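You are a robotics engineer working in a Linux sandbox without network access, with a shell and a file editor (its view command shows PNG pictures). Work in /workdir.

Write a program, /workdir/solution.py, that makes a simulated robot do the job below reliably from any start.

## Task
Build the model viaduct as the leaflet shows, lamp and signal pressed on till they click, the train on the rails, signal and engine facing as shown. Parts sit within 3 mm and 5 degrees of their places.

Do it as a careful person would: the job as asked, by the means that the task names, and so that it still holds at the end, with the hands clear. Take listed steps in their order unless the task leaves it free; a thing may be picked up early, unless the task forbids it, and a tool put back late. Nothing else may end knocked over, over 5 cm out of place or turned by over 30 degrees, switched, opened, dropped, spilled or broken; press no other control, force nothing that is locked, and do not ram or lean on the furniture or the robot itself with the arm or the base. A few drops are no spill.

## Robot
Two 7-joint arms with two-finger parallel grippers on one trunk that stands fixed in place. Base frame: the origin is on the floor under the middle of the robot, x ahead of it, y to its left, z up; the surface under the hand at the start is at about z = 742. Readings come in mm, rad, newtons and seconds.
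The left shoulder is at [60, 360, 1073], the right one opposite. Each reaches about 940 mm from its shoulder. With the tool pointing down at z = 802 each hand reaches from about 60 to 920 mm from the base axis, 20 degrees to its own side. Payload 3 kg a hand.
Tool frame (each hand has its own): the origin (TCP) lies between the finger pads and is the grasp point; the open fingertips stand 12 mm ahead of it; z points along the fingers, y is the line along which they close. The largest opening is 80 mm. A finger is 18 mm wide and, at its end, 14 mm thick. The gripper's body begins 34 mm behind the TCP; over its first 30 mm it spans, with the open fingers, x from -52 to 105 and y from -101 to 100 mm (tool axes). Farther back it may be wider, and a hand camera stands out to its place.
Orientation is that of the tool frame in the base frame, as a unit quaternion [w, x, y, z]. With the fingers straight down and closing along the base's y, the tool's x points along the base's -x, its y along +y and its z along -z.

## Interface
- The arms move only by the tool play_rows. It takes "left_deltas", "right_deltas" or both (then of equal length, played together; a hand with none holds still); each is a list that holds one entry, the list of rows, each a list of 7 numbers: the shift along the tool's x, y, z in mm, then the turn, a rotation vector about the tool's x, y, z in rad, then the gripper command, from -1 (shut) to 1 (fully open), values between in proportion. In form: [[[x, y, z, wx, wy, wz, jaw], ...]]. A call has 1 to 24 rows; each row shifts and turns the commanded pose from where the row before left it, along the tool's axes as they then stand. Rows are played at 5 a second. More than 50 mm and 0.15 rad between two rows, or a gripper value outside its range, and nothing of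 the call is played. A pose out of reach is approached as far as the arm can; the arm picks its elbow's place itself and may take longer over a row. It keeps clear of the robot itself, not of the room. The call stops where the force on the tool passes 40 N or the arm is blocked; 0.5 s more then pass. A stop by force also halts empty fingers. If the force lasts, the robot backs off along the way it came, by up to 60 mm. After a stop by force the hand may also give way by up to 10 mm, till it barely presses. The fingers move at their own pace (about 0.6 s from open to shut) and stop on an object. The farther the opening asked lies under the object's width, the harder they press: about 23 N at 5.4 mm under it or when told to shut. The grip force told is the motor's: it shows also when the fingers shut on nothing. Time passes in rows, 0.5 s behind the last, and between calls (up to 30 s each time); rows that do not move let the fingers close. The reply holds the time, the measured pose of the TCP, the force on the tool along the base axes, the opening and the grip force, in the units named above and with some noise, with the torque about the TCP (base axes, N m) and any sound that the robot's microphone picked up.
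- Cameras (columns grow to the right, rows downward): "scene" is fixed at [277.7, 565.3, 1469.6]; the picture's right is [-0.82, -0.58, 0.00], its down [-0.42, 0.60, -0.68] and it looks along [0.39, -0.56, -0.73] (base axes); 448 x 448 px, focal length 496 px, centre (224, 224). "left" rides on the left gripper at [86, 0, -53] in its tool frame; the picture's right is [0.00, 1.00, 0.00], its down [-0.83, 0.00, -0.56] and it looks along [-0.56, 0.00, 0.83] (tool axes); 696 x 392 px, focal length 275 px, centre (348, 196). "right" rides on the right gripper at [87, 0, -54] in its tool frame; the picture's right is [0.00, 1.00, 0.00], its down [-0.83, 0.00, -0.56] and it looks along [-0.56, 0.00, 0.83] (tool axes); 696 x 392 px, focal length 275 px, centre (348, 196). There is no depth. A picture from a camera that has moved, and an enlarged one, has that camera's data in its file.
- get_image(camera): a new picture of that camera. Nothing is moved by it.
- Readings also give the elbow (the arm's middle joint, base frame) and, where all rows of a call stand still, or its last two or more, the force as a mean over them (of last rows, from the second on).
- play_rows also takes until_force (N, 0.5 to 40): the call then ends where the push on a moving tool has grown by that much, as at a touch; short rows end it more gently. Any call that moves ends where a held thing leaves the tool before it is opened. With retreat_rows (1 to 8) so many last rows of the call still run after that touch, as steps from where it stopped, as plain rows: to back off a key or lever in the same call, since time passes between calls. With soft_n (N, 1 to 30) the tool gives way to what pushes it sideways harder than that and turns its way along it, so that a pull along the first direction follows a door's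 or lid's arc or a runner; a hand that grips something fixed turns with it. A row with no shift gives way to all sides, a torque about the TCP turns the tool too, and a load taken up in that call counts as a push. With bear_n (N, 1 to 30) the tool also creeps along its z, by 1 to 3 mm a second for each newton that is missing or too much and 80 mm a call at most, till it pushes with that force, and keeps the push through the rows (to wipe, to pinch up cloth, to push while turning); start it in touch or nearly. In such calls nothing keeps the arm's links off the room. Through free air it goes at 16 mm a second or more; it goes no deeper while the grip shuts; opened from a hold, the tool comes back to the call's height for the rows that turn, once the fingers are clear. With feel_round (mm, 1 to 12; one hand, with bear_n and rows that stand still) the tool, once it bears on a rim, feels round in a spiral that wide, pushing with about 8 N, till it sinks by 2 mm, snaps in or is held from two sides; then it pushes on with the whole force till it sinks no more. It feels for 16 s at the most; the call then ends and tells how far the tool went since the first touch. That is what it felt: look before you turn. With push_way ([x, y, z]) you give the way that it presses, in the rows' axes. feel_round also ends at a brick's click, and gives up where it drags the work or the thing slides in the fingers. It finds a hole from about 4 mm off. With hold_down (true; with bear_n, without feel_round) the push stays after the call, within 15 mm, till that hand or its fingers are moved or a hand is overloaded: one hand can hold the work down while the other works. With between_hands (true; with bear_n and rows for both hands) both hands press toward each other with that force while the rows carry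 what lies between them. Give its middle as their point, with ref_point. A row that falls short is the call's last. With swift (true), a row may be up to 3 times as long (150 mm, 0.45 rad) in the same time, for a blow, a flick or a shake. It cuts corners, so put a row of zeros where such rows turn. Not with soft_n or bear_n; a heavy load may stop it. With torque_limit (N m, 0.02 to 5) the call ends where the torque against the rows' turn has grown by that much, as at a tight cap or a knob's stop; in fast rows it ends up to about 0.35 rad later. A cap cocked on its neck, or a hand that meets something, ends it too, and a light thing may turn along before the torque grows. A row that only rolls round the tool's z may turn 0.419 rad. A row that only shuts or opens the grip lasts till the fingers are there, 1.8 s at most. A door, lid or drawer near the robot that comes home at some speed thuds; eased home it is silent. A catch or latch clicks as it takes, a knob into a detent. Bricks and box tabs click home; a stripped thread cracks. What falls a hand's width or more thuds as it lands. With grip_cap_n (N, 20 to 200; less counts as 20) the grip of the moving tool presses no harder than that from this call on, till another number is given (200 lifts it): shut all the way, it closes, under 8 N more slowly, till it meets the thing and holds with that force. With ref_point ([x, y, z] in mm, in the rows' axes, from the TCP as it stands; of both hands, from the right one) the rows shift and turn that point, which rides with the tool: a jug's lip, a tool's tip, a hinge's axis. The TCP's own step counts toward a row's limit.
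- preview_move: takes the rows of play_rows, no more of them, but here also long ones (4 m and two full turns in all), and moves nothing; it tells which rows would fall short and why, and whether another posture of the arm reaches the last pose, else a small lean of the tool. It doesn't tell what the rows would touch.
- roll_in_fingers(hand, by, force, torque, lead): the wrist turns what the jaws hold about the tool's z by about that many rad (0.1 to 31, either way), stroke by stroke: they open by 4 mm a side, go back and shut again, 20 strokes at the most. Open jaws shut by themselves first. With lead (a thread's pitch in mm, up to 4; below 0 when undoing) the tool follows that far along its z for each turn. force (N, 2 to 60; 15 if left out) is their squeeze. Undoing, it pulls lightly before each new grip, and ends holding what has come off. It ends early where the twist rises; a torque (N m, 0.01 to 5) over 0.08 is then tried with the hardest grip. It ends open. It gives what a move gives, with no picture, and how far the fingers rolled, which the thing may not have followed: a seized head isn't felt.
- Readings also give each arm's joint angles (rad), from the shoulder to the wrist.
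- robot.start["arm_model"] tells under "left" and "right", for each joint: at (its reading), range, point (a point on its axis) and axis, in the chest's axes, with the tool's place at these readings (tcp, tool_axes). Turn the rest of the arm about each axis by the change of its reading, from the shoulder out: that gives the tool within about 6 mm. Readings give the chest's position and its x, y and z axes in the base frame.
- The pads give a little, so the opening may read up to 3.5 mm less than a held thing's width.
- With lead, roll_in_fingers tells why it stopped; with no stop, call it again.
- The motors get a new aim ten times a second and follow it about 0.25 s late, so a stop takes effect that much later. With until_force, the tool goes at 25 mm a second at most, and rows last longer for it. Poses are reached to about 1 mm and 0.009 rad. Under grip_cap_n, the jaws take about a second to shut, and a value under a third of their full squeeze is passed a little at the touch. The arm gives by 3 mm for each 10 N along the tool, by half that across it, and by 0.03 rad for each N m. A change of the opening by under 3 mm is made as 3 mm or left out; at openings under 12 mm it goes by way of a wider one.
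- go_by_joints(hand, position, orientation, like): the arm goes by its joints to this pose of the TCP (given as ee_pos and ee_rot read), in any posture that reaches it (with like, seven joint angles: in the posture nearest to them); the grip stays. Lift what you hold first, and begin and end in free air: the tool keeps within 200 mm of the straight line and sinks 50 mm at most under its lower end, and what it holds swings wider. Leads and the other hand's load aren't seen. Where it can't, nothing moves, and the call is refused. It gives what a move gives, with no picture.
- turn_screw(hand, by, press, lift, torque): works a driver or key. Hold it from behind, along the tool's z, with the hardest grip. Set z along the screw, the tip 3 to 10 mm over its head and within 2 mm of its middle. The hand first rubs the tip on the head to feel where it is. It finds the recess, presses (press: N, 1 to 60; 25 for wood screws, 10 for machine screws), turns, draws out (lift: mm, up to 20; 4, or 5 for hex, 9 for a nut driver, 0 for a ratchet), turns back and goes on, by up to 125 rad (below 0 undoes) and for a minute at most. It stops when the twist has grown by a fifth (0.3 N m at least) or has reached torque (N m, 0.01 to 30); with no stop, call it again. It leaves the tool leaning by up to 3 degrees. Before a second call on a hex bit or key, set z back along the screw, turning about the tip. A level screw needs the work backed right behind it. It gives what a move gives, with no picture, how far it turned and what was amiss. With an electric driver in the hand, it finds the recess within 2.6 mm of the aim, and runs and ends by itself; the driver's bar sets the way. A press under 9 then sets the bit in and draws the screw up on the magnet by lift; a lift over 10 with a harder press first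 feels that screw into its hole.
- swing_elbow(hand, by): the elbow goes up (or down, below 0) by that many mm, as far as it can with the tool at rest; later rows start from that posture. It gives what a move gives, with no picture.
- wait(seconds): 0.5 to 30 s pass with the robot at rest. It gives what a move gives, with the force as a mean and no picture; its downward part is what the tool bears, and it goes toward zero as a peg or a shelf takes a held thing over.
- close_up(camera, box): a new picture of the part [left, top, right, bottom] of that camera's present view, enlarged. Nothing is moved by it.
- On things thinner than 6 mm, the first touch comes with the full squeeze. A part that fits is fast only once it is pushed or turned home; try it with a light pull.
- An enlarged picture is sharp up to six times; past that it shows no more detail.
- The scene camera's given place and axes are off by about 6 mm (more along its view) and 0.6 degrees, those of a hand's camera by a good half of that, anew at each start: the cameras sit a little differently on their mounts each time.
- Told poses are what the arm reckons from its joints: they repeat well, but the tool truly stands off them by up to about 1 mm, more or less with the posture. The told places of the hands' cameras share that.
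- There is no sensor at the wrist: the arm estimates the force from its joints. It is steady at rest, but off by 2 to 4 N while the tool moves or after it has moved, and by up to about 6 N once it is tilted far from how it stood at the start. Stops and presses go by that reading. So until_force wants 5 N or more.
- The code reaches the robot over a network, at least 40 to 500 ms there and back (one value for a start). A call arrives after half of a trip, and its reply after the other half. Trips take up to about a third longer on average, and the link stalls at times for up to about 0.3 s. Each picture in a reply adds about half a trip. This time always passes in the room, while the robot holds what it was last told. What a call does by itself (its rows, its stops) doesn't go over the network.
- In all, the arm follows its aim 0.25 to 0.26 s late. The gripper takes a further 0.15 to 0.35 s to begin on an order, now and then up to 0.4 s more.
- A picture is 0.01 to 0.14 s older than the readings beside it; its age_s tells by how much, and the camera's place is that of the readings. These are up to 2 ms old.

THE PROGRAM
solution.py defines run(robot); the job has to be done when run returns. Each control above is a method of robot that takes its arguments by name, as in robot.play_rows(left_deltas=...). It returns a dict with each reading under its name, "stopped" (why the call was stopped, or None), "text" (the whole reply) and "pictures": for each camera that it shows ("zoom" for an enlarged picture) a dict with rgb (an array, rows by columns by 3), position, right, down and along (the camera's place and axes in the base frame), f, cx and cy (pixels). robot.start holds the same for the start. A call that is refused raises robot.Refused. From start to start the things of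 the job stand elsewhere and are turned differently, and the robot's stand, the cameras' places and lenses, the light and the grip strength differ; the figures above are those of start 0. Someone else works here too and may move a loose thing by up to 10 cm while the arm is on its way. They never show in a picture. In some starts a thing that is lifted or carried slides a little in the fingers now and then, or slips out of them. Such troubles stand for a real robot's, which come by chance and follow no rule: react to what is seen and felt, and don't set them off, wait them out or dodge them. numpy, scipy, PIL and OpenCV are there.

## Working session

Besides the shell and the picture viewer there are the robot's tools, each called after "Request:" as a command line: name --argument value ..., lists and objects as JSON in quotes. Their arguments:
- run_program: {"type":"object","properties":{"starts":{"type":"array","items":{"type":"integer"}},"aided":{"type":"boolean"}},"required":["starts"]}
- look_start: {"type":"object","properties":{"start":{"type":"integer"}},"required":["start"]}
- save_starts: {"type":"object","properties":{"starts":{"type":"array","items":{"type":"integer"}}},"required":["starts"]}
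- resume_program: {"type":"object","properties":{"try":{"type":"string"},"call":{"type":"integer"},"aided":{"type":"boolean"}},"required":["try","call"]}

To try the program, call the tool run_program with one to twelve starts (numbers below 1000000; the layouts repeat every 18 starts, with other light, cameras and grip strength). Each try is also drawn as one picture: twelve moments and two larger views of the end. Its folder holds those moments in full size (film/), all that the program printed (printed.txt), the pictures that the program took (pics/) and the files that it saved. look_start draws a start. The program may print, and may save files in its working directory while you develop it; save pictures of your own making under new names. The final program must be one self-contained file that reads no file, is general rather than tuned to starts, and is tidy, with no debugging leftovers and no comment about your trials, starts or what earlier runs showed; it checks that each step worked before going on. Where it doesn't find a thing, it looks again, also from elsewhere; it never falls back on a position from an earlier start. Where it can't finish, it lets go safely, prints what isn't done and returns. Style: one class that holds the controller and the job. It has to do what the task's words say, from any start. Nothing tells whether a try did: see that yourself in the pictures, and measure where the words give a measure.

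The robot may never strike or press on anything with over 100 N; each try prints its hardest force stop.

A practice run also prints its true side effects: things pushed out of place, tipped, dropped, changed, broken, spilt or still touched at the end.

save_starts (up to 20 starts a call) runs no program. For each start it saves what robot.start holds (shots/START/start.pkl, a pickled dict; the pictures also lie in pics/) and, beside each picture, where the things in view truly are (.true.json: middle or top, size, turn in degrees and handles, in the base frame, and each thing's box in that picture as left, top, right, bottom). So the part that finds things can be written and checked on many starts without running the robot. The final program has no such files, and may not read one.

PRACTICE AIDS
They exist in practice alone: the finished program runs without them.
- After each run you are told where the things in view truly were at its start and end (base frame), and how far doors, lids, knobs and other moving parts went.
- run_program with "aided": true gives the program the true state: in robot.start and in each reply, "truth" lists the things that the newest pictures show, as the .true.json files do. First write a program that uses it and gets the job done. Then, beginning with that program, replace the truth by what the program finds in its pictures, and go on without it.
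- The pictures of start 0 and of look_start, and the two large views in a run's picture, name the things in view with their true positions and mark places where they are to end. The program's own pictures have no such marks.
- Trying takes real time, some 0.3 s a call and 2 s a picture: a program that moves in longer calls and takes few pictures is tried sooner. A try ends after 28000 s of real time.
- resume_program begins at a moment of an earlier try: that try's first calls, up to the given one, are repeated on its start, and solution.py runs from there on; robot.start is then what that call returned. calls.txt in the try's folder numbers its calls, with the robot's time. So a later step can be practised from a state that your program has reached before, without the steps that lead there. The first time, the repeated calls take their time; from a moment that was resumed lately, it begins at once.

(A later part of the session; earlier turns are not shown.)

```bash
cd /workdir; cat src/50_grasp.py
```

```text
# ---------------------------------------------------------------- grasps and ways

# Per kind, best first: the axis along which the jaws close, the middle of the gripped faces, the width there,
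# how far the fingertips reach past that middle, and how far toward the camera a long part is taken off its middle.
GRIPS = {
    'abutment': [(X, (5.45, 0, 82), 13, 9, 0), (Y, (5.45, 0, 82), 35.9, 9, 0), (Y, (-1, 0, 54.5), 44, 8, 0),
                 (X, (-1, 0, 54.5), 30, 8, 0), (Y, (0, 0, 30), 35.8, 8, 0), (X, (0, 0, 30), 23.8, 8, 0)],
    'pier': [(Y, (0, 0, 54.5), 44, 9, 0), (X, (0, 0, 54.5), 28, 9, 0), (Y, (0, 0, 30), 35.8, 7, 0), (X, (0, 0, 30), 19.8, 9, 0)],
    'hut': [(X, (0, 0, 17), 30, 8, 0), (Y, (0, 0, 17), 20.5, 8, 0)],
    'arch': [(Y, (0, 0, 34), 36, 10, 0), (X, (0, 0, 27), 69, 8, 0), (Y, (0, 0, 27), 36, 9, 24), (Y, (0, 0, 27), 36, 9, -24)],
    'deck': [(Y, (0, 0, 10), 58.2, 7, 18), (Y, (0, 0, 10), 58.2, 7, 0), (Y, (0, 0, 10), 58.2, 7, 34)],
    'track': [(Y, (0, 0, 7), 24.2, 2.2, 30), (Y, (0, 0, 7), 24.2, 2.2, 45), (Y, (0, 0, 7), 24.2, 2.2, 15)],
    'parapet': [(Y, (0, 0, 15.5), 8.2, 3, 18), (Y, (0, 0, 15.5), 8.2, 3, 34), (Y, (0, 0, 15.5), 8.2, 3, 0)],
    'wagon': [(Y, (0, 0, 19), 23.9, 6, 0), (X, (0, 0, 18), 44.4, 6, 0)],
    'engine': [(Y, (-3, 0, 20), 24.2, 7, 0), (X, (0, 0, 20), 53.5, 7, 0)],
}
POST_WIDTH = 4.6
MOST_ROLL = 0.55
RELIEF_CORNER = np.array([-100, -900])


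def make_grasp(frame, width, cost, from_top=False):
    """A grasp: the tool's pose in the part's frame, the width held, the opening to come and go with, and a cost.

    'taking' is the tool's pose before the fingers shut; it differs where they are to turn the part as they do.
    """
    return SimpleNamespace(frame=frame, taking=frame, width=width, opening=min(80, max(17, round(width + 9))),
                           cost=cost, from_top=from_top)


def grasp_from(axis, angle, middle, width, depth, ahead=0, cost=0.0):
    """The grasp that closes along an axis and comes from an angle about it off the part's top."""
    approach = turn(axis, angle) @ -Z
    rotation = np.column_stack([np.cross(axis, approach), axis, approach])
    cosine = max(abs(approach[2]), np.hypot(*approach[:2]))
    tips = middle + ahead * np.sign(rotation[0, 0]) * X + approach * (depth - 9 * np.sqrt(max(0, 1 - cosine ** 2))) / cosine
    return make_grasp(pose(tips - 12 * approach, rotation), width, cost, approach[2] < -0.85)


def grasps_of(kind, frame):
    """The usual grasps of a part, which now has the given pose, in which the hand touches it with the pads alone."""
    grasps = [grasp_from(side * axis, side * angle, middle, width, depth, ahead, 0.4 * rank)
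              for rank, (axis, middle, width, depth, ahead) in enumerate(GRIPS.get(kind.name, ()))
              for side in (1, -1) for angle in range(0, 360, 15)]
    if kind.name in POSTS:
        grasps += [grasp_from(turn(Z, heading) @ Y, angle, 27 * Z, POST_WIDTH, 10.2)
                   for heading in range(0, 360, 45) for angle in (0, -15, 15, -30, 30)]
        if frame[2, 2] < 0.7:
            grasps += grasps_of_lying_post(frame[2, :3])
    return [grasp for grasp in grasps if gap_between(HAND_BODY, grasp.frame, kind.skin, 4) > 3
            and gap_between(fingers(round(grasp.width) + 3), grasp.frame, kind.skin, 1) > 0.05]


def grasps_of_lying_post(up):
    """By the shaft, by the foot, and askew by the shaft so that the post swings round between the pads."""
    grasps = []
    for axis, side in product(unit(np.cross(Z, up)) * [[1], [-1]], (1, -1)):
        grasps += [grasp_from(axis, side * angle, 6 * Z, 15, 4) for angle in (45, 60, 75, 90)]
        for angle, z in product((*range(54, 67, 3), 75, 90), (26, 30, 34)):
            grasps.append(grasp_from(axis, side * angle, z * Z, POST_WIDTH, 3.6))
            grasps[-1].opening += 22 * (angle < 70)
        for angle, skew in product((60, 70, 80), (-60, -45, -30, 30, 45, 60)):
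            grasp = grasp_from(axis, side * angle, 29 * Z, POST_WIDTH, 3.6, cost=9 + abs(skew) / 12)
            grasp.taking = twisted(grasp.frame, np.r_[0, 0, 0, np.radians(skew) * up], 29 * Z)
            grasp.opening = round(24 + 0.6 * abs(skew))
            grasps.append(grasp)
    return grasps


def pinches_of(kind):
    """Makeshift grasps: between any two opposite faces, from all round, anywhere along the part, deep and shallow."""
    grasps, fine = [], face_samples(kind.solids, kind.planes, 2.0)
    for axis, angle in product((X, Y, Z), range(0, 360, 5)):
        approach = turn(axis, angle) @ np.roll(axis, 1)
        rotation = np.column_stack([np.cross(axis, approach), axis, approach])
        skin, faces, facing = kind.skin @ rotation, fine.points @ rotation, fine.normals @ axis
        for lever in (0, -4, 4, -8, 8, -13, 13, -20, 20, -30, 30, -42, 42, -54, 54):
            x = kind.centre @ rotation[:, 0] + lever
            strip, near = skin[np.abs(skin[:, 0] - x) < 10], np.abs(faces[:, 0] - x) < 8.5
            flanks = [faces[near & (sign * facing > 0.95)] for sign in (-1, 1)]
            for tips in strip[:, 2].min() + np.array([5, 9, 14, 20, 28]) if len(strip) else ():
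                sides = np.sort(strip[strip[:, 2] < tips + 0.5, 1])[[0, -1]]
                touched = [flank[(np.abs(flank[:, 1] - y) < 1) & (np.abs(flank[:, 2] - tips + 10) < 9.5)] for flank, y in zip(flanks, sides)]
                area, width = 4 * min(map(len, touched)), sides[1] - sides[0]
                if area > 20 and width < 72 and np.linalg.norm((touched[0].mean(0) - touched[1].mean(0))[::2]) < 4:
                    frame = pose(rotation @ (x, sides.mean(), tips - 12), rotation)
                    reach = np.linalg.norm((touched[0].mean(0) - kind.centre @ rotation)[::2])
                    grasps += [make_grasp(tool, width, 1.5 + reach / 25 + 120 / area) for tool in (frame, frame * (-1, -1, 1, 1))]
    return grasps


def ways_to_lie(kind):
    """The poses, about the origin, in which a part can safely be left on the table."""
    return [rest @ twin for rest in kind.rests for twin in kind.symmetry[:1 if abs(rest[2, 2]) > 0.9 else None]
            if (kind.corners @ rest[2, :3]).max() + rest[2, 3] < 100]


def best_for_each_move(kind, grasps, costs):
    """The best few grasps for each move between places, given by their rows of costs, and the part's ways to lie."""
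    lying = [posture_costs(kind, shifted(rest, TABLE_Z * Z), grasps) for rest in ways_to_lie(kind)]
    own = np.array([grasp.cost for grasp in grasps])
    totals = (a + b + own for a, b in combinations([*costs, *lying], 2))
    return [grasps[i] for i in sorted({i for total in totals for i in np.argsort(total)[:4] if np.isfinite(total[i])})]


def way_off(tool):
    """The direction nearest to straight up in which the open fingers slide off a part."""
    return unit(Z - tool[:3, 1] * tool[2, 1])


def crowding(tool, opening, cloud):
    """What it costs that the hand comes near the cloud on its way down to a pose; infinite if it may touch."""
    cost = 0.0
    for form, least, ample, rises in ((HAND_BODY, 3, 15, (0, 30)), (fingers(opening), 0.3, 5, (0, 12, 28))):
        gap = ample
        for rise in rises:
            gap = gap_between(form, shifted(tool, rise * way_off(tool)), cloud, gap)
            if gap < least:
                return np.inf
        cost += 4 * (1 - gap / ample) ** 2
    return cost


def share_hidden(tree, lens, points):
    """The share of the points that a cloud, given as a search tree, hides from a lens."""
    rays = lens + np.linspace(0, 0.8, 28)[:, None, None] * (points - lens)
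    return np.isfinite(tree.query(rays, distance_upper_bound=2.8)[0]).any(0).mean()


def tools_for(frame, grasps):
    return frame @ np.array([grasp.frame for grasp in grasps]).reshape(-1, 4, 4)


def posture_costs(kind, frame, grasps):
    """What it costs, per grasp, that the hand leans and comes near the table; infinite where that goes too far."""
    tools = tools_for(frame, grasps)
    lean = np.degrees(np.arccos((-tools[:, 2, 2]).clip(-1, 1)))
    sunk = min(0, height_over_table(kind, frame))
    headroom = height_over_table(HAND_BODY, tools) - sunk
    fair = (lean < 68) & (np.abs(tools[:, 2, 1]) < MOST_ROLL) & (headroom > 3.5)
    for i in np.flatnonzero(fair):
        fair[i] = height_over_table(fingers(grasps[i].opening), tools[i]) - sunk > 0.3
    return np.where(fair, (lean / 25) ** 2 + 4 * (1 - headroom / 15).clip(0) ** 2, np.inf)


def reach_costs(arm, tools):
    """What it costs that the arm nears its limits or twists its forearm, at tool poses or just above; infinite out of reach."""
    angles, room, joints = solve_arm(arm, np.concatenate([tools, tools + 50 * np.outer([0, 0, 1, 0], [0, 0, 0, 1])]))
    room = np.where(joints[:, 5, 0] > 270, room, -1).reshape(2, -1).min(0)
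    twist = np.abs(angles[:, 4]).reshape(2, -1).max(0)
    return np.where(room > 0.06, 3 * (1 - room / 0.35).clip(0) ** 2 + 12 * (twist - 1.1).clip(0) ** 2, np.inf)


def grasp_costs(arms, kind, frame, grasps, cloud, seating=False):
    """The cost, per hand and grasp, of taking or leaving a part at a pose; infinite where that can't be done.

    For seating a part the camera also has to see it from just above that pose.
    """
    tools = tools_for(frame, grasps)
    costs = np.tile(posture_costs(kind, frame, grasps), (len(arms), 1))
    fair = np.isfinite(costs[0])
    if not fair.any():
        return costs
    costs[:, fair] += [reach_costs(arm, tools[fair]) for arm in arms]
    cloud = cloud[np.linalg.norm(cloud - frame[:3, 3], axis=1) < 330 + kind.radius]
    tree = cKDTree(cloud) if seating else None
    skin = apply(shifted(frame, 12 * Z), kind.faces.points[::len(kind.faces.points) // 24])
    cloud = np.vstack([cloud, apply(frame, kind.skin)])
    for i in np.flatnonzero(np.isfinite(costs).any(0)):
        costs[:, i] += crowding(tools[i], grasps[i].opening, cloud)
        if seating and np.isfinite(costs[:, i]).any():
            costs[:, i] += 12 * share_hidden(tree, apply(tools[i], LENS) + 12 * Z, skin) ** 2
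    return costs


def stages_at(spot, kind, frame, cloud):
    """The poses in which a part, which now has the given pose, could be left at a spot."""
    if kind.name in POSTS:
        middle = apply(frame, kind.centre)
        rests = [kind.rests[0], shifted(frame, -np.r_[middle[:2], TABLE_Z + height_over_table(kind, frame)])][:1 + (frame[2, 2] < 0.7)]
    else:
        rests = ways_to_lie(kind)
    stages = [pose(spot, turn(Z, heading)) @ rest for rest in rests for heading in range(0, 360, 30)]
    return [stage for stage in stages if gap_between(kind, stage, cloud, 20) >= 20 and apply(stage, kind.corners)[:, 0].min() > 330]


def part_way(start, end, share, spin=0):
    """The pose at a share of the straight way between two, with so many more full rolls of the tool on all of it."""
    rotation = Rotation.from_rotvec(share * rotation_between(start, end)).as_matrix()
    return pose(start[:3, 3] + share * (end[:3, 3] - start[:3, 3]), rotation @ start[:3, :3] @ turn(Z, share * 360 * spin))


def turn_on_way(start, end, spin):
    rotation = rotation_between(start, end)
    roll = 2 * np.pi * spin * unit(start[:3, 2] + end[:3, 2])
    return np.linalg.norm(rotation + roll) + 2 * abs(spin) * np.linalg.norm(np.cross(rotation, start[:3, 2]))


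def line(start, end, step=40.0, spin=0):
    """Poses, a row apart, from one pose to another; the first and the last row are gentler."""
    count = int(max(np.linalg.norm(end[:3, 3] - start[:3, 3]) / step, turn_on_way(start, end, spin) / 0.135)) + 1
    shares = np.cumsum([0.4, *[1] * count, 0.4] if count > 1 else [1])
    return [part_way(start, end, share, spin) for share in shares / shares[-1]]


def followable(arm, poses):
    """Whether the arm can go through the poses without meeting a joint's limit."""
    angles, room, _ = solve_arm(arm, poses)
    return room.min() > 0.02 and np.abs(np.diff(angles[:, 6])).max(initial=0) < 1


def keeps_clear(carried, tools, cloud, margin, height=0):
    """Whether the (shape, pose in the tool) pairs keep a margin from the cloud and a height over the table."""
    return all(height_over_table(form, tool @ place) > max(margin, height) and gap_between(form, tool @ place, cloud, margin) >= margin
               for tool in tools for form, place in carried)


def at_height(frame, z):
    return shifted(frame, (z - frame[2, 3]) * Z)


def way_over(arm, start, end, carried, cloud, floor, step):
    """Poses that lead up, across and down, as low as what is carried keeps clear; across above 'floor' if possible."""
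    for (margin, height), z in product(((18, floor), (18, 0), (6, 0)), range(int(min(start[2, 3], end[2, 3])), 1130, 15)):
        first, last = (at_height(frame, max(z, frame[2, 3])) for frame in (start, end))
        for spin in (0, 1, -1) if keeps_clear(carried, (first, last), cloud, margin, height) else ():
            across = line(first, last, 20, spin)
            if followable(arm, [start, first, *across, end]):
                if keeps_clear(carried, across, cloud, margin, height):
                    legs = [(start, first, 0), (first, last, spin), (last, end, 0)]
                    return [tool for a, b, rolls in legs if not np.allclose(a, b) for tool in line(a, b, step, rolls)]
                break
    return None


def relief_of(cloud):
    """The height of whatever stands within about 10 mm of each 5 mm cell, the cells counted from RELIEF_CORNER."""
    relief = np.full((280, 360), TABLE_Z)
    np.maximum.at(relief, tuple(np.rint((cloud[:, :2] - RELIEF_CORNER) / 5).astype(int).clip(0, (279, 359)).T), cloud[:, 2])
    return ndimage.maximum_filter(relief, 5)


def touching_heights(relief, skin, spots):
    """The height of the tool, over each of the spots, at which points that lie about it as given touch the relief."""
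    cells, which = np.unique(np.rint(skin[:, :2] / 5).astype(int) @ (relief.shape[1], 1), return_inverse=True)
    lowest = np.full(len(cells), np.inf)
    np.minimum.at(lowest, which, skin[:, 2])
    under = np.rint((spots - RELIEF_CORNER) / 5).astype(int) @ (relief.shape[1], 1)
    return (relief.take(under[..., None] + cells, mode='clip') - lowest).max(-1)


def best_bends(arm, start, end, spin, skin, relief, mat):
    """Two spots, between which the tool turns, for a way that passes over little and keeps off the table's edges."""
    ends = np.array([start[:2, 3], end[:2, 3]])
    low, high = ends.min(0) - 200, ends.max(0) + 200
    grid = np.stack(np.meshgrid(*map(np.arange, low, high, (10, 10)), indexing='ij'), -1)
    angle = turn_on_way(start, end, spin)
    lifts = np.array([touching_heights(relief, skin @ part_way(start, end, share, spin)[:3, :3].T, grid)
                      for share in np.linspace(0, 1, 2 + int(angle / 0.3))])
    edge = (grid[..., 1] - mat[3] + 130).clip(0) + (np.maximum(mat[0] - 130, 390) - grid[..., 0]).clip(0)
    risks = lifts - lifts.min((1, 2), keepdims=True) + 20 + edge / 2

    def leg(a, b, turned):
        total = 0
        for share, stage in zip(np.linspace(0, 1, 30), np.linspace(*turned, 30)):
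            i, j = np.moveaxis(((a + share * (b - a) - low) / 10 + 0.5).astype(int), -1, 0)
            total = total + risks[round(stage * (len(risks) - 1)), i, j]
        return total * np.maximum(np.linalg.norm(b - a, axis=-1), 130 * angle * np.ptp(turned))

    spots = np.vstack([ends, grid[1:-1:3, 1:-1:3].reshape(-1, 2)])
    first, last = (spots[np.isfinite(reach_costs(arm, np.array([pose((*spot, frame[2, 3]), frame[:3, :3]) for spot in spots])))
                         | (np.arange(len(spots)) == own)] for own, frame in enumerate((start, end)))
    total = leg(ends[0], first, (0, 0))[:, None] + leg(first[:, None], last, (0, 1)) + leg(last, ends[1], (1, 1))
    i, j = np.unravel_index(total.argmin(), total.shape)
    return first[i], last[j]


def low_way(arm, start, end, skin, cloud, mat, room):
    """Poses that carry points of the tool round things rather than over them, 'room' mm above what lies beneath."""
    spin = next((spin for spin in (0, 1, -1) if np.abs(np.diff(solve_arm(arm, [start, *line(start, end, 40, spin)])[0][:, 6])).max() < 1), 0)
    relief = relief_of(cloud)
    bends = [pose((*spot, 0), frame[:3, :3]) for spot, frame in zip(best_bends(arm, start, end, spin, skin, relief, mat), (start, end))]
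    stops = [at_height(start, 0), *bends, at_height(end, 0)]
    way = stops[:1] + [tool for a, b, rolls in zip(stops, stops[1:], (0, spin, 0)) if not np.allclose(a, b) for tool in line(a, b, 20, rolls)]
    needs = room + np.array([touching_heights(relief, skin @ tool[:3, :3].T, tool[:2, 3]) for tool in way])
    needs = ndimage.maximum_filter1d(needs, 3)
    needs[[0, -1]] = np.maximum(needs[[0, -1]], (start[2, 3], end[2, 3]))
    rows = np.arange(len(way))
    way = [at_height(tool, z) for tool, z in zip(way, (needs - 22 * np.abs(rows[:, None] - rows)).max(1))]
    return [*line(start, way[0], 22), *way[1:], *line(way[-1], end, 22)]


def hands_apart(a, b, margin):
    """Whether the hands keep a margin from each other in two grasps of one part, and on their ways to and from them."""
    return all(gap_between(form, near.frame @ pose(-back * Z), apply(far.frame, hand_skin(far.opening)), margin) >= margin
               for back in (0, 30) for near, far in ((a, b), (b, a)) for form in (HAND_BODY, fingers(near.opening)))


def varied(grasps, costs):
    """The cheapest grasp, as (cost, grasp), of each place along the part, lean along it, and side of the camera."""
    best = {}
    for i in np.argsort(-costs):
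        frame = grasps[i].frame
        if np.isfinite(costs[i]):
            best[round(frame[0, 3] / 10), round(4 * frame[0, 2]), frame[0, 0] > 0] = costs[i], grasps[i]
    return list(best.values())


def meeting_pose(arms, kind, grasps, cloud):
    """A pose of a part before the robot in which the left and the right hand can hold it with the given grasps."""
    wrists = [-grasp.frame[:3, 2] for grasp in grasps]
    half = np.degrees(np.arccos(np.clip(wrists[0] @ wrists[1], -1, 1))) / 2
    rotation = Rotation.align_vectors([turn(X, -half) @ Z, turn(X, half) @ Z], wrists)[0].as_matrix()
    middle = (grasps[0].frame[:3, 3] + grasps[1].frame[:3, 3]) / 2
    frames = np.array([pose((x, 0, TABLE_Z + height), turn(Y, -tilt) @ rotation) @ pose(-middle)
                       for height in range(60, 300, 40) for x in (460, 520, 580) for tilt in (0, 25, 50)])
    costs = frames[:, 2, 3] / 40 + sum(reach_costs(arm, frames @ grasp.frame @ pose(-back * Z))
                                       for arm, grasp in zip(arms, grasps) for back in (0, 60))
    carried = [(kind, pose()), *((form, grasp.frame) for grasp in grasps for form in (HAND_BODY, fingers(grasp.opening)))]
    return next((frames[i] for i in np.argsort(costs) if np.isfinite(costs[i]) and keeps_clear(carried, [frames[i]], cloud, 20)), None)


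def looking_at(point, heading, slant, distance, mount):
    """The tool pose whose camera looks at a point along a heading, 'slant' degrees off straight down."""
    axes = turn(Z, heading) @ turn(Y, -slant) @ np.column_stack([Y, X, -Z])
    return pose(point - distance * axes[:, 2], axes) @ inverse(mount)
```

```bash
cd /workdir; sed -n 1,420p src/60_job.py
```

```text
# ---------------------------------------------------------------- the controller and the job

HANDS = ('left', 'right')
SIDE = {'left': 1, 'right': -1}
BENCH = (300, -620, 1040, 620)
SURE = 0.4
REGRASP_COST = 9.0
PLAY = np.repeat([1.5, 0.01], 3)
FELL_SHORT = 'the arm fell short'


def other_hand(hand):
    return HANDS[1 - HANDS.index(hand)]


class ViaductBuilder:
    """Finds the kit's parts and builds them in. A step that goes amiss raises RuntimeError and is tried anew."""

    def __init__(self, robot):
        self.robot = robot
        self.reading = start = robot.start
        self.kit = make_kit()
        chest = pose(start['chest position'], np.array(start['chest axes']).T)
        self.arms = {hand: make_arm(start['arm_model'][hand], chest) for hand in HANDS}
        self.aim = {hand: self.tool(hand) for hand in HANDS}
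        self.opening = dict.fromkeys(HANDS, 80.0)
        self.mount = {hand: inverse(self.tool(hand)) @ told_camera(start['pictures'][hand]) for hand in HANDS}
        self.mount_error = {hand: pose() for hand in HANDS}
        self.parked = dict.fromkeys(HANDS, False)
        self.load = {}
        self.phantoms = []
        self.vain_searches = 0
        self.mishaps = Counter()
        self.random = np.random.default_rng(0)
        self.clicked = False
        self.mat = None
        self.fixtures = np.zeros((0, 3))
        self.base = SimpleNamespace(kind=self.kit['base'], frame=None, slot=None)
        self.parts = [SimpleNamespace(kind=self.kit[name], frame=None, slot=None, last_seen=None, early_moves=0, pressed=False) for name, _, _ in STEPS]
        self.slots = [SimpleNamespace(number=number, kind=self.kit[name], place=pose(at, turn(Z, heading)), part=None)
                      for number, (name, at, heading) in enumerate(STEPS)]

    # ------------------------------------------------------------ what stands where

    def things(self, but=()):
        """The base and the parts that stand somewhere known, as (shape, pose) pairs."""
        return [(thing.kind, thing.frame) for thing in (self.base, *self.parts)
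                if thing.frame is not None and not any(thing is other for other in but)]

    def cloud(self, but=()):
        return np.vstack([self.fixtures, *(apply(frame, kind.skin) for kind, frame in self.things(but))])

    def built(self):
        return [slot for slot in self.slots if slot.part]

    def loose(self, kind=None):
        return [part for part in self.parts if not part.slot and part.frame is not None and (kind is None or part.kind is kind)]

    def lost(self):
        return [part for part in self.parts if part.frame is None and all(part is not load.part for load in self.load.values())]

    def lose(self, part):
        """Notes that a part is not where it was thought to be."""
        self.unseat(part)
        part.last_seen, part.frame = apply(part.frame, part.kind.centre), None

    def enter(self, part, slot):
        slot.part, part.slot, part.frame = part, slot, self.base.frame @ slot.place

    def unseat(self, part):
        if part.slot:
            part.slot.part = part.slot = None

    def move_model(self, frame):
        self.base.frame = frame
        for slot in self.built():
            slot.part.frame = frame @ slot.place

    # ------------------------------------------------------------ moving

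    def tool(self, hand):
        w, x, y, z = self.reading[hand + '_ee_rot']
        return pose(self.reading[hand + '_ee_pos'], Rotation.from_quat([x, y, z, w]).as_matrix())

    def gap(self, hand):
        return self.reading[hand + '_finger_gap']

    def play(self, hand, poses, **options):
        """Moves the tool through the poses, a row each; gives the reason if it was stopped on the way."""
        self.parked[hand] = False
        for first in range(0, len(poses), 24):
            way = [self.aim[hand], *poses[first:first + 24]]
            rows = [[*twist_between(pose(), inverse(a) @ b).tolist(), self.opening[hand] / 40 - 1] for a, b in zip(way, way[1:])]
            self.reading = self.robot.play_rows(**{hand + '_deltas': [rows]}, **options)
            stopped, tool = self.reading['stopped'], self.tool(hand)
            self.clicked |= 'snap' in self.reading['text']
            self.aim[hand] = aim = nearest_on_way(way, tool) if stopped else way[-1]
            note_play(self, hand, rows, options) #D
            miss = twist_between(aim, tool)
            if not options and np.linalg.norm(self.reading[hand + '_force']) < 6:
                self.aim[hand] = twisted(aim, miss - miss.clip(-PLAY, PLAY) * np.repeat([0.6, 1], 3), aim[:3, 3])
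            if not stopped and (np.abs(miss) > 5 * PLAY).any():
                stopped = FELL_SHORT
            self.check_load(hand)
            if stopped:
                return stopped
        return None

    def check_load(self, hand):
        load = self.load.get(hand)
        if load and (self.gap(hand) < max(1.0, load.width - 12) or 'left the tool' in (self.reading['stopped'] or '')):
            del self.load[hand]
            load.part.frame = self.tool(hand) @ load.offset
            self.lose(load.part)
            raise RuntimeError(f'the {load.part.kind.name} slipped out of the fingers')

    def move(self, hand, *targets):
        """Goes slowly and straight through a few poses near to things; any touch is a mishap."""
        stops = [self.aim[hand], *targets]
        stopped = self.play(hand, [tool for a, b in zip(stops, stops[1:]) for tool in line(a, b, 8)], until_force=10)
        if stopped:
            raise RuntimeError('the hand met something')

    def rise(self, hand, height):
        self.play(hand, line(self.aim[hand], shifted(self.aim[hand], height * Z), 10))

    def back_off(self, hand):
        """Slides the open fingers off whatever is between them."""
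        self.play(hand, line(self.aim[hand], shifted(self.aim[hand], 45 * way_off(self.aim[hand])), 10))

    def feel_toward(self, hand, target, force, step):
        """Goes straight toward a pose till the push grows by the force; tells how many mm it ended above it."""
        self.play(hand, line(self.aim[hand], target, step), until_force=force)
        return self.tool(hand)[2, 3] - target[2, 3]

    def set_jaws(self, hand, opening):
        """Opens or shuts the fingers; an order that they don't follow is given again with another width."""
        before = self.gap(hand)
        for change in (0, 4, 0, 8, 0):
            self.opening[hand] = opening + (change if opening < 70 else -change)
            self.play(hand, [self.aim[hand]])
            if abs(self.gap(hand) - opening) < max(3.2, abs(before - opening) - 2):
                self.opening[hand] *= opening > 0
                return
        raise RuntimeError('the fingers do not follow')

    def way_to(self, hand, target, room=0.3):
        """Poses that lead to a target from above it, where the hand and its load have to keep 'room' mm from all else."""
        arm, start, load, other = self.arms[hand], self.aim[hand], self.load.get(hand), other_hand(hand)
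        opening = round(max(self.gap(hand), self.opening[hand]))
        carried = [(HAND_BODY, pose()), (fingers(opening), pose())] + ([(load.part.kind, load.offset)] if load else [])
        cloud = np.vstack([self.cloud(), apply(self.aim[other], self.laden_skin(other))]) if other in self.load else self.cloud()
        if not keeps_clear(carried, [shifted(target, rise * Z) for rise in range(0, 100, 12)], cloud, room):
            return None
        far = np.linalg.norm(target[:2, 3] - start[:2, 3]) > 80
        if load and far:
            way = low_way(arm, start, target, self.laden_skin(hand), cloud, self.mat, 12 + 0.12 * load.part.kind.radius)
            if followable(arm, [start, *way]):
                return way
        over = partial(way_over, arm, carried=carried, cloud=cloud, floor=110 * (far and not load), step=25 if load else 45)
        way = over(start, target)
        if way is None and solve_arm(arm, [target])[1][0] > 0:
            midway = pose((520, 200 * SIDE[hand], 960), turn(Y, 180))
            legs = [over(start, midway), over(midway, target)]
            way = None if None in legs else legs[0] + legs[1]
        return way

    def laden_skin(self, hand):
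        load = self.load[hand]
        return np.vstack([hand_skin(load.opening), apply(load.offset, load.part.kind.skin)])

    def go(self, hand, target):
        """Goes to a pose over whatever is in the way, with the other hand out of the way."""
        self.park(other_hand(hand))
        self.travel(hand, target)

    def travel(self, hand, target):
        """Goes to a pose; where the arm's posture won't allow that, it is straightened first."""
        stopped = FELL_SHORT
        if self.wound_up(hand) < 0.9 and (way := self.way_to(hand, target)):
            stopped = self.play(hand, way)
        if stopped == FELL_SHORT:
            self.straighten(hand)
            way = self.way_to(hand, target)
            stopped = self.play(hand, way) if way else 'there is no clear way for the hand'
        if stopped:
            raise RuntimeError(stopped)

    def wound_up(self, hand):
        """How far (rad) the shoulder is turned from the elbow-up posture that all planning reckons with."""
        angles, room, _ = solve_arm(self.arms[hand], [self.aim[hand]])
        return abs(angles[0, 0] - self.reading[hand + '_joint angles'][0]) if room[0] > 0.02 else np.pi

    def straighten(self, hand, target=None):
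        """Takes the arm, high over the bench, by its joints into the elbow-up posture."""
        targets = [pose((x, y * SIDE[hand], 1040), turn(Y, 180)) for x, y in ((540, 250), (480, 80), (600, 380), (440, 300))]
        self.rise(hand, max(0, 1030 - self.aim[hand][2, 3]))
        for goal in targets if target is None else [target, *targets]:
            x, y, z, w = Rotation.from_matrix(goal[:3, :3]).as_quat().tolist()
            like = solve_arm(self.arms[hand], [goal])[0][0].tolist()
            with suppress(self.robot.Refused):
                self.reading = self.robot.go_by_joints(hand=hand, position=goal[:3, 3].tolist(), orientation=[w, x, y, z], like=like)
                note('straighten', hand, self.reading['stopped']) #D
                self.aim[hand] = self.tool(hand)
                return self.check_load(hand)
        raise RuntimeError('the arm cannot be straightened')

    def park(self, hand):
        if not self.parked[hand]:
            target = pose((380, 480 * SIDE[hand], 1060), turn(Y, 180))
            self.travel(hand, target)
            if self.wound_up(hand) > 0.45:
                self.straighten(hand, target)
            self.parked[hand] = True

    # ------------------------------------------------------------ looking

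    def look(self, hand, points=None, zoom=1.0):
        """A picture from a hand's camera: its middle enlarged by the zoom, or enlarged to just show the points."""
        full = self.robot.start['pictures'][hand]
        size = np.array(full['rgb'].shape[1::-1], float)
        middle = size / 2
        if points is not None:
            camera = self.tool(hand) @ self.mount[hand] @ self.mount_error[hand]
            pixels = project(SimpleNamespace(camera=camera, f=full['f'], centre=middle), points)[0].clip(0, size)
            zoom = np.clip(min(size / (np.ptp(pixels, axis=0) + 50)), 1, 3.5)
            middle = ((pixels.min(0) + pixels.max(0)) / 2).clip(size / 2 / zoom, size - size / 2 / zoom)
        if zoom > 1.1:
            frame = np.r_[middle - size / 2 / zoom, middle + size / 2 / zoom].clip(0, np.r_[size, size])
            picture = self.robot.close_up(camera=hand, box=frame.tolist())['pictures']['zoom']
        else:
            picture = self.robot.get_image(camera=hand)['pictures'][hand]
        camera = told_camera(picture)
        held = self.load.get(hand)
        gap = held.width if held else self.gap(hand)
        view = make_view(picture, camera @ self.mount_error[hand], camera @ inverse(self.mount[hand]), gap)
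        note_view(self, hand, view, picture, gap) #D
        return view

    def views_from(self, hand, spots, zoom):
        """Pictures from those of the spots (point, heading, slant, distance) that the hand can get to, or nearly."""
        self.park(other_hand(hand))
        views = []
        for point, heading, slant, distance in spots:
            targets = (looking_at(point, heading + swing, slant, distance, self.mount[hand]) for swing in (0, 30, -30, 60, -60))
            target = next((target for target in targets if self.way_to(hand, target, 15)), None)
            if target is not None:
                self.travel(hand, target)
                views.append(self.look(hand, zoom=zoom))
        return views

    def find_bench(self):
        """Finds the mat and, roughly, the base."""
        for hand, x, y in (('left', 680, 0), ('right', 720, 0), ('left', 620, 120), ('right', 620, -120)):
            views = self.views_from(hand, [((x, y, TABLE_Z), 0, 18, 440)], 1)
            layer = cache(partial(plan_layer, views, BENCH))
            found = search(views, layer, BENCH, self.base.kind, self.base.kind.rests[:1], [], count=2)
            sureness, _, frame = max(found, key=lambda item: item[0], default=(0, None, None))
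            note('bench', sureness, frame) #D
            if sureness > 0.2:
                self.base.frame = frame
                self.mat = find_mat(layer, BENCH)
                self.fixtures = find_leaflets(layer, BENCH, self.mat)
                return
        raise RuntimeError('the base is nowhere to be seen')

    def sweep(self, hand, swing=0):
        """Pictures from above of the hand's half of the mat, in a near and a far row."""
        near, right, far, left = self.mat
        ys = (right + left) / 2 + SIDE[hand] * np.array([0.04, 0.25, 0.46]) * (left - right)
        spots = [((near + 55, y, TABLE_Z), swing, 14, 400) for y in ys]
        spots += [((far - 70, y, TABLE_Z), swing + 180, 5, 420) for y in ys[::-1]]
        return self.views_from(hand, spots, 1.7)

    def calibrate_camera(self, hand):
        """Learns from looks at the base how the hand's camera sits on its mount; gives the slanted and the upright ones."""
        for swing in (0, 20, -20):
            spots = [(self.base.frame[:3, 3], SIDE[hand] * heading + swing, slant, distance)
                     for heading, slant, distance in ((0, 34, 330), (-70, 34, 300), (-20, 15, 280), (50, 45, 290))]
            slanted, above = self.views_from(hand, spots, 1.6), self.sweep(hand, swing)
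            error, frame, misfit = calibrate(slanted + above, self.base.kind, self.base.frame, (14, 7, 3))
            note('calibrate', hand, len(slanted), len(above), error[:3, 3], misfit, frame) #D
            if misfit < 1.6:
                self.mount_error[hand] = error
                for view in slanted + above:
                    view.camera = view.camera @ error
                self.base.frame = right_way_round(slanted, self.base.kind, frame)
                return slanted, above
            self.find_bench()
        raise RuntimeError('the base cannot be measured')

    def survey(self):
        self.find_bench()
        slanted, above = (left + right for left, right in zip(*map(self.calibrate_camera, HANDS)))
        self.find_all(above, above + slanted)
        if self.lost():
            self.search_in(self.sweep('left', 25) + self.sweep('right', 25), BENCH)
        note_world(self) #D

    def find_all(self, above, views):
        layer = cache(partial(plan_layer, above, BENCH))
        self.mat = find_mat(layer, BENCH)
        leaflets = find_leaflets(layer, BENCH, self.mat)
        area = self.mat + (-110, -50, 50, 50)
        layer = cache(partial(plan_layer, above, area))
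        self.find_lost(views, layer, area, usual=True)
        self.find_lost(views, layer, area)
        self.fixtures = np.vstack([leaflets, find_strangers(above, self.things(), self.mat)])

    def find_lost(self, views, layer, area, usual=False, level=TABLE_Z):
        """Searches the pictures for the parts whose place is unknown, lying in their usual way or in any."""
        for large in (True, False):
            lost = [part for part in self.lost() if (part.kind.name in ('deck', 'arch', 'track')) == large]
            found = []
            for name in {part.kind.name for part in lost}:
                kind = self.kit[name]
                rests = [rest for rest in kind.rests if not usual or (rest[2, 2] > 0.9) != (name in POSTS)]
                found += search(views, layer, area, kind, rests, self.things(), level, 2 + sum(part.kind is kind for part in lost))
            found = [(sureness - 0.07 * self.times_fooled(kind, frame), kind, frame) for sureness, kind, frame in found]
            for sureness, kind, frame in sorted(found, key=lambda item: -item[0]):
                part = next((part for part in lost if part.kind is kind and part.frame is None), None)
                if part and sureness > SURE - 0.02 + 0.12 * (kind.radius > 70) - 0.04 * self.vain_searches and not overlaps(kind, frame, self.things()):
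                    part.frame = settle_lengthwise(best_views(views, frame[:3, 3], 4), kind, frame, self.things())[0]
                    note('found', kind.name, sureness, part.frame) #D

    def times_fooled(self, kind, frame):
        """How often a part of this kind was expected at this place and wasn't there."""
        return sum(other is kind and np.linalg.norm(apply(frame, kind.centre) - spot) < 12 for other, spot in self.phantoms)

    def review(self, views):
        """Checks the model and all parts against the pictures, as far as they show them."""
        near = best_views(views, self.base.frame[:3, 3], 4)
        if colour_match(near, self.base.kind, self.base.frame, self.things([self.base]))[1] > 0.25:
            self.measure_model(near, self.slots[0])
        for part in self.parts:
            if part.frame is None or part.slot and self.bears_others(part.slot):
                continue
            near, others = best_views(views, apply(part.frame, part.kind.centre)), self.things([part])
            if colour_match(near, part.kind, part.frame, others)[1] > 0.55:
                frame, sureness = settle(near, part.kind, part.frame, others)
                note('review', part.kind.name, bool(part.slot), sureness, frame, farthest_apart(part.kind, frame, part.frame)) #D
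                if sureness < SURE - 0.08:
                    self.lose(part)
                elif not part.slot or not sits_at(part.kind, frame, part.frame):
                    self.unseat(part)
                    part.frame = frame

    def bears_others(self, slot):
        """Whether other built parts keep the slot's part from being lifted out."""
        above = [apply(other.place, other.kind.skin) for other in self.built() if other.place[2, 3] > slot.place[2, 3]]
        return any(gap_between(slot.kind, shifted(slot.place, 3 * Z), cloud, 0) < -1 for cloud in above)

    def look_around(self, spot, swing):
        """Reviews the surroundings of a spot and searches them for lost parts."""
        point = np.r_[spot[:2], TABLE_Z]
        spots = [(point, heading + swing, slant, 360) for heading, slant in ((0, 22), (90, 12), (180, 10))]
        views = self.views_from('left' if point[1] > 0 else 'right', spots, 1.5)
        area = (*(point[:2] - 190), *(point[:2] + 190))
        self.search_in(views, area)

    def search_in(self, views, area):
        self.review(views)
        layer = cache(partial(plan_layer, views, area))
        self.find_lost(views, layer, area, usual=True)
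        self.find_lost(views, layer, area)
        for height in [self.base.kind.high[2]] + [slot.place[2, 3] + slot.kind.high[2] for slot in self.built() if slot.number in (5, 9)]:
            self.find_lost(views, layer, area, level=TABLE_Z + height)

    def look_for_lost(self, swing):
        """Looks for each lost part where it was last seen, and if need be all over the bench, less fussy each time."""
        for part in self.lost():
            if part.frame is None and part.last_seen is not None:
                self.look_around(part.last_seen, swing)
        if self.lost():
            self.search_in(self.sweep('left', swing) + self.sweep('right', swing), BENCH)
        self.vain_searches = self.vain_searches + 1 if self.lost() else 0
        if self.lost():
            raise RuntimeError(f'the {self.lost()[0].kind.name} is nowhere to be seen')

    def measure_loose(self, hand, part):
        """Takes a close look at a part that lies about; tells by how many mm it was elsewhere than thought."""
        kind, others = part.kind, self.things([part])
        view = self.look(hand, apply(part.frame, kind.corners))
        frame, sureness = settle_lengthwise([view], kind, part.frame, others, loose=3)
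        note_fit('loose', view, kind, frame, sureness, part.frame) #D
        if sureness < SURE:
            self.lose(part)
            self.phantoms.append((kind, part.last_seen))
            raise RuntimeError(f'the {kind.name} is not where it was')
        moved = farthest_apart(kind, frame, part.frame)
        part.frame = frame
        return moved

    def measure_load(self, hand, view):
        """Updates how the held part sits in the fingers, unless the picture hardly shows it."""
        load = self.load[hand]
        kind, thought = load.part.kind, view.tool @ load.offset
        if colour_match([view], kind, thought, self.things())[1] < 0.1:
            return

        def worth(fit):
            frame, sureness = fit
            climb = (frame @ inverse(load.offset))[2, 3] - view.tool[2, 3]
            return sureness - min(0.28, 0.03 * farthest_apart(kind, frame, thought)) - 0.12 * max(0, climb - 1)

        fits = [fit_in_hand(view, kind, thought, self.things(), reach) for reach in (0, 2.5, 7)]
        if max(map(worth, fits)) < SURE - 0.05:
            guesses = (view.tool @ pose(slide * Z, turn(Y, swing)) @ load.offset for slide in (0, 9) for swing in range(-75, 76, 15))
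            fits += [fit_in_hand(view, kind, guess, self.things(), 7) for guess in guesses]
        frame, sureness = max(fits, key=worth)
        note_fit('load', view, kind, frame, sureness, thought) #D
        if sureness < 0.4 * SURE:
            raise RuntimeError(f'the {kind.name} has shifted in the fingers')
        load.offset = inverse(view.tool) @ frame

    def measure_model(self, views, slot, but=()):
        """Updates the model's pose; gives the slot's pose as told by the parts next to it."""
        members = [(self.base.kind, pose())] + [(other.kind, other.place) for other in self.built() if other is not slot]
        others = self.things([self.base, *(other.part for other in self.built()), *but])
        whole = assembly(members)
```

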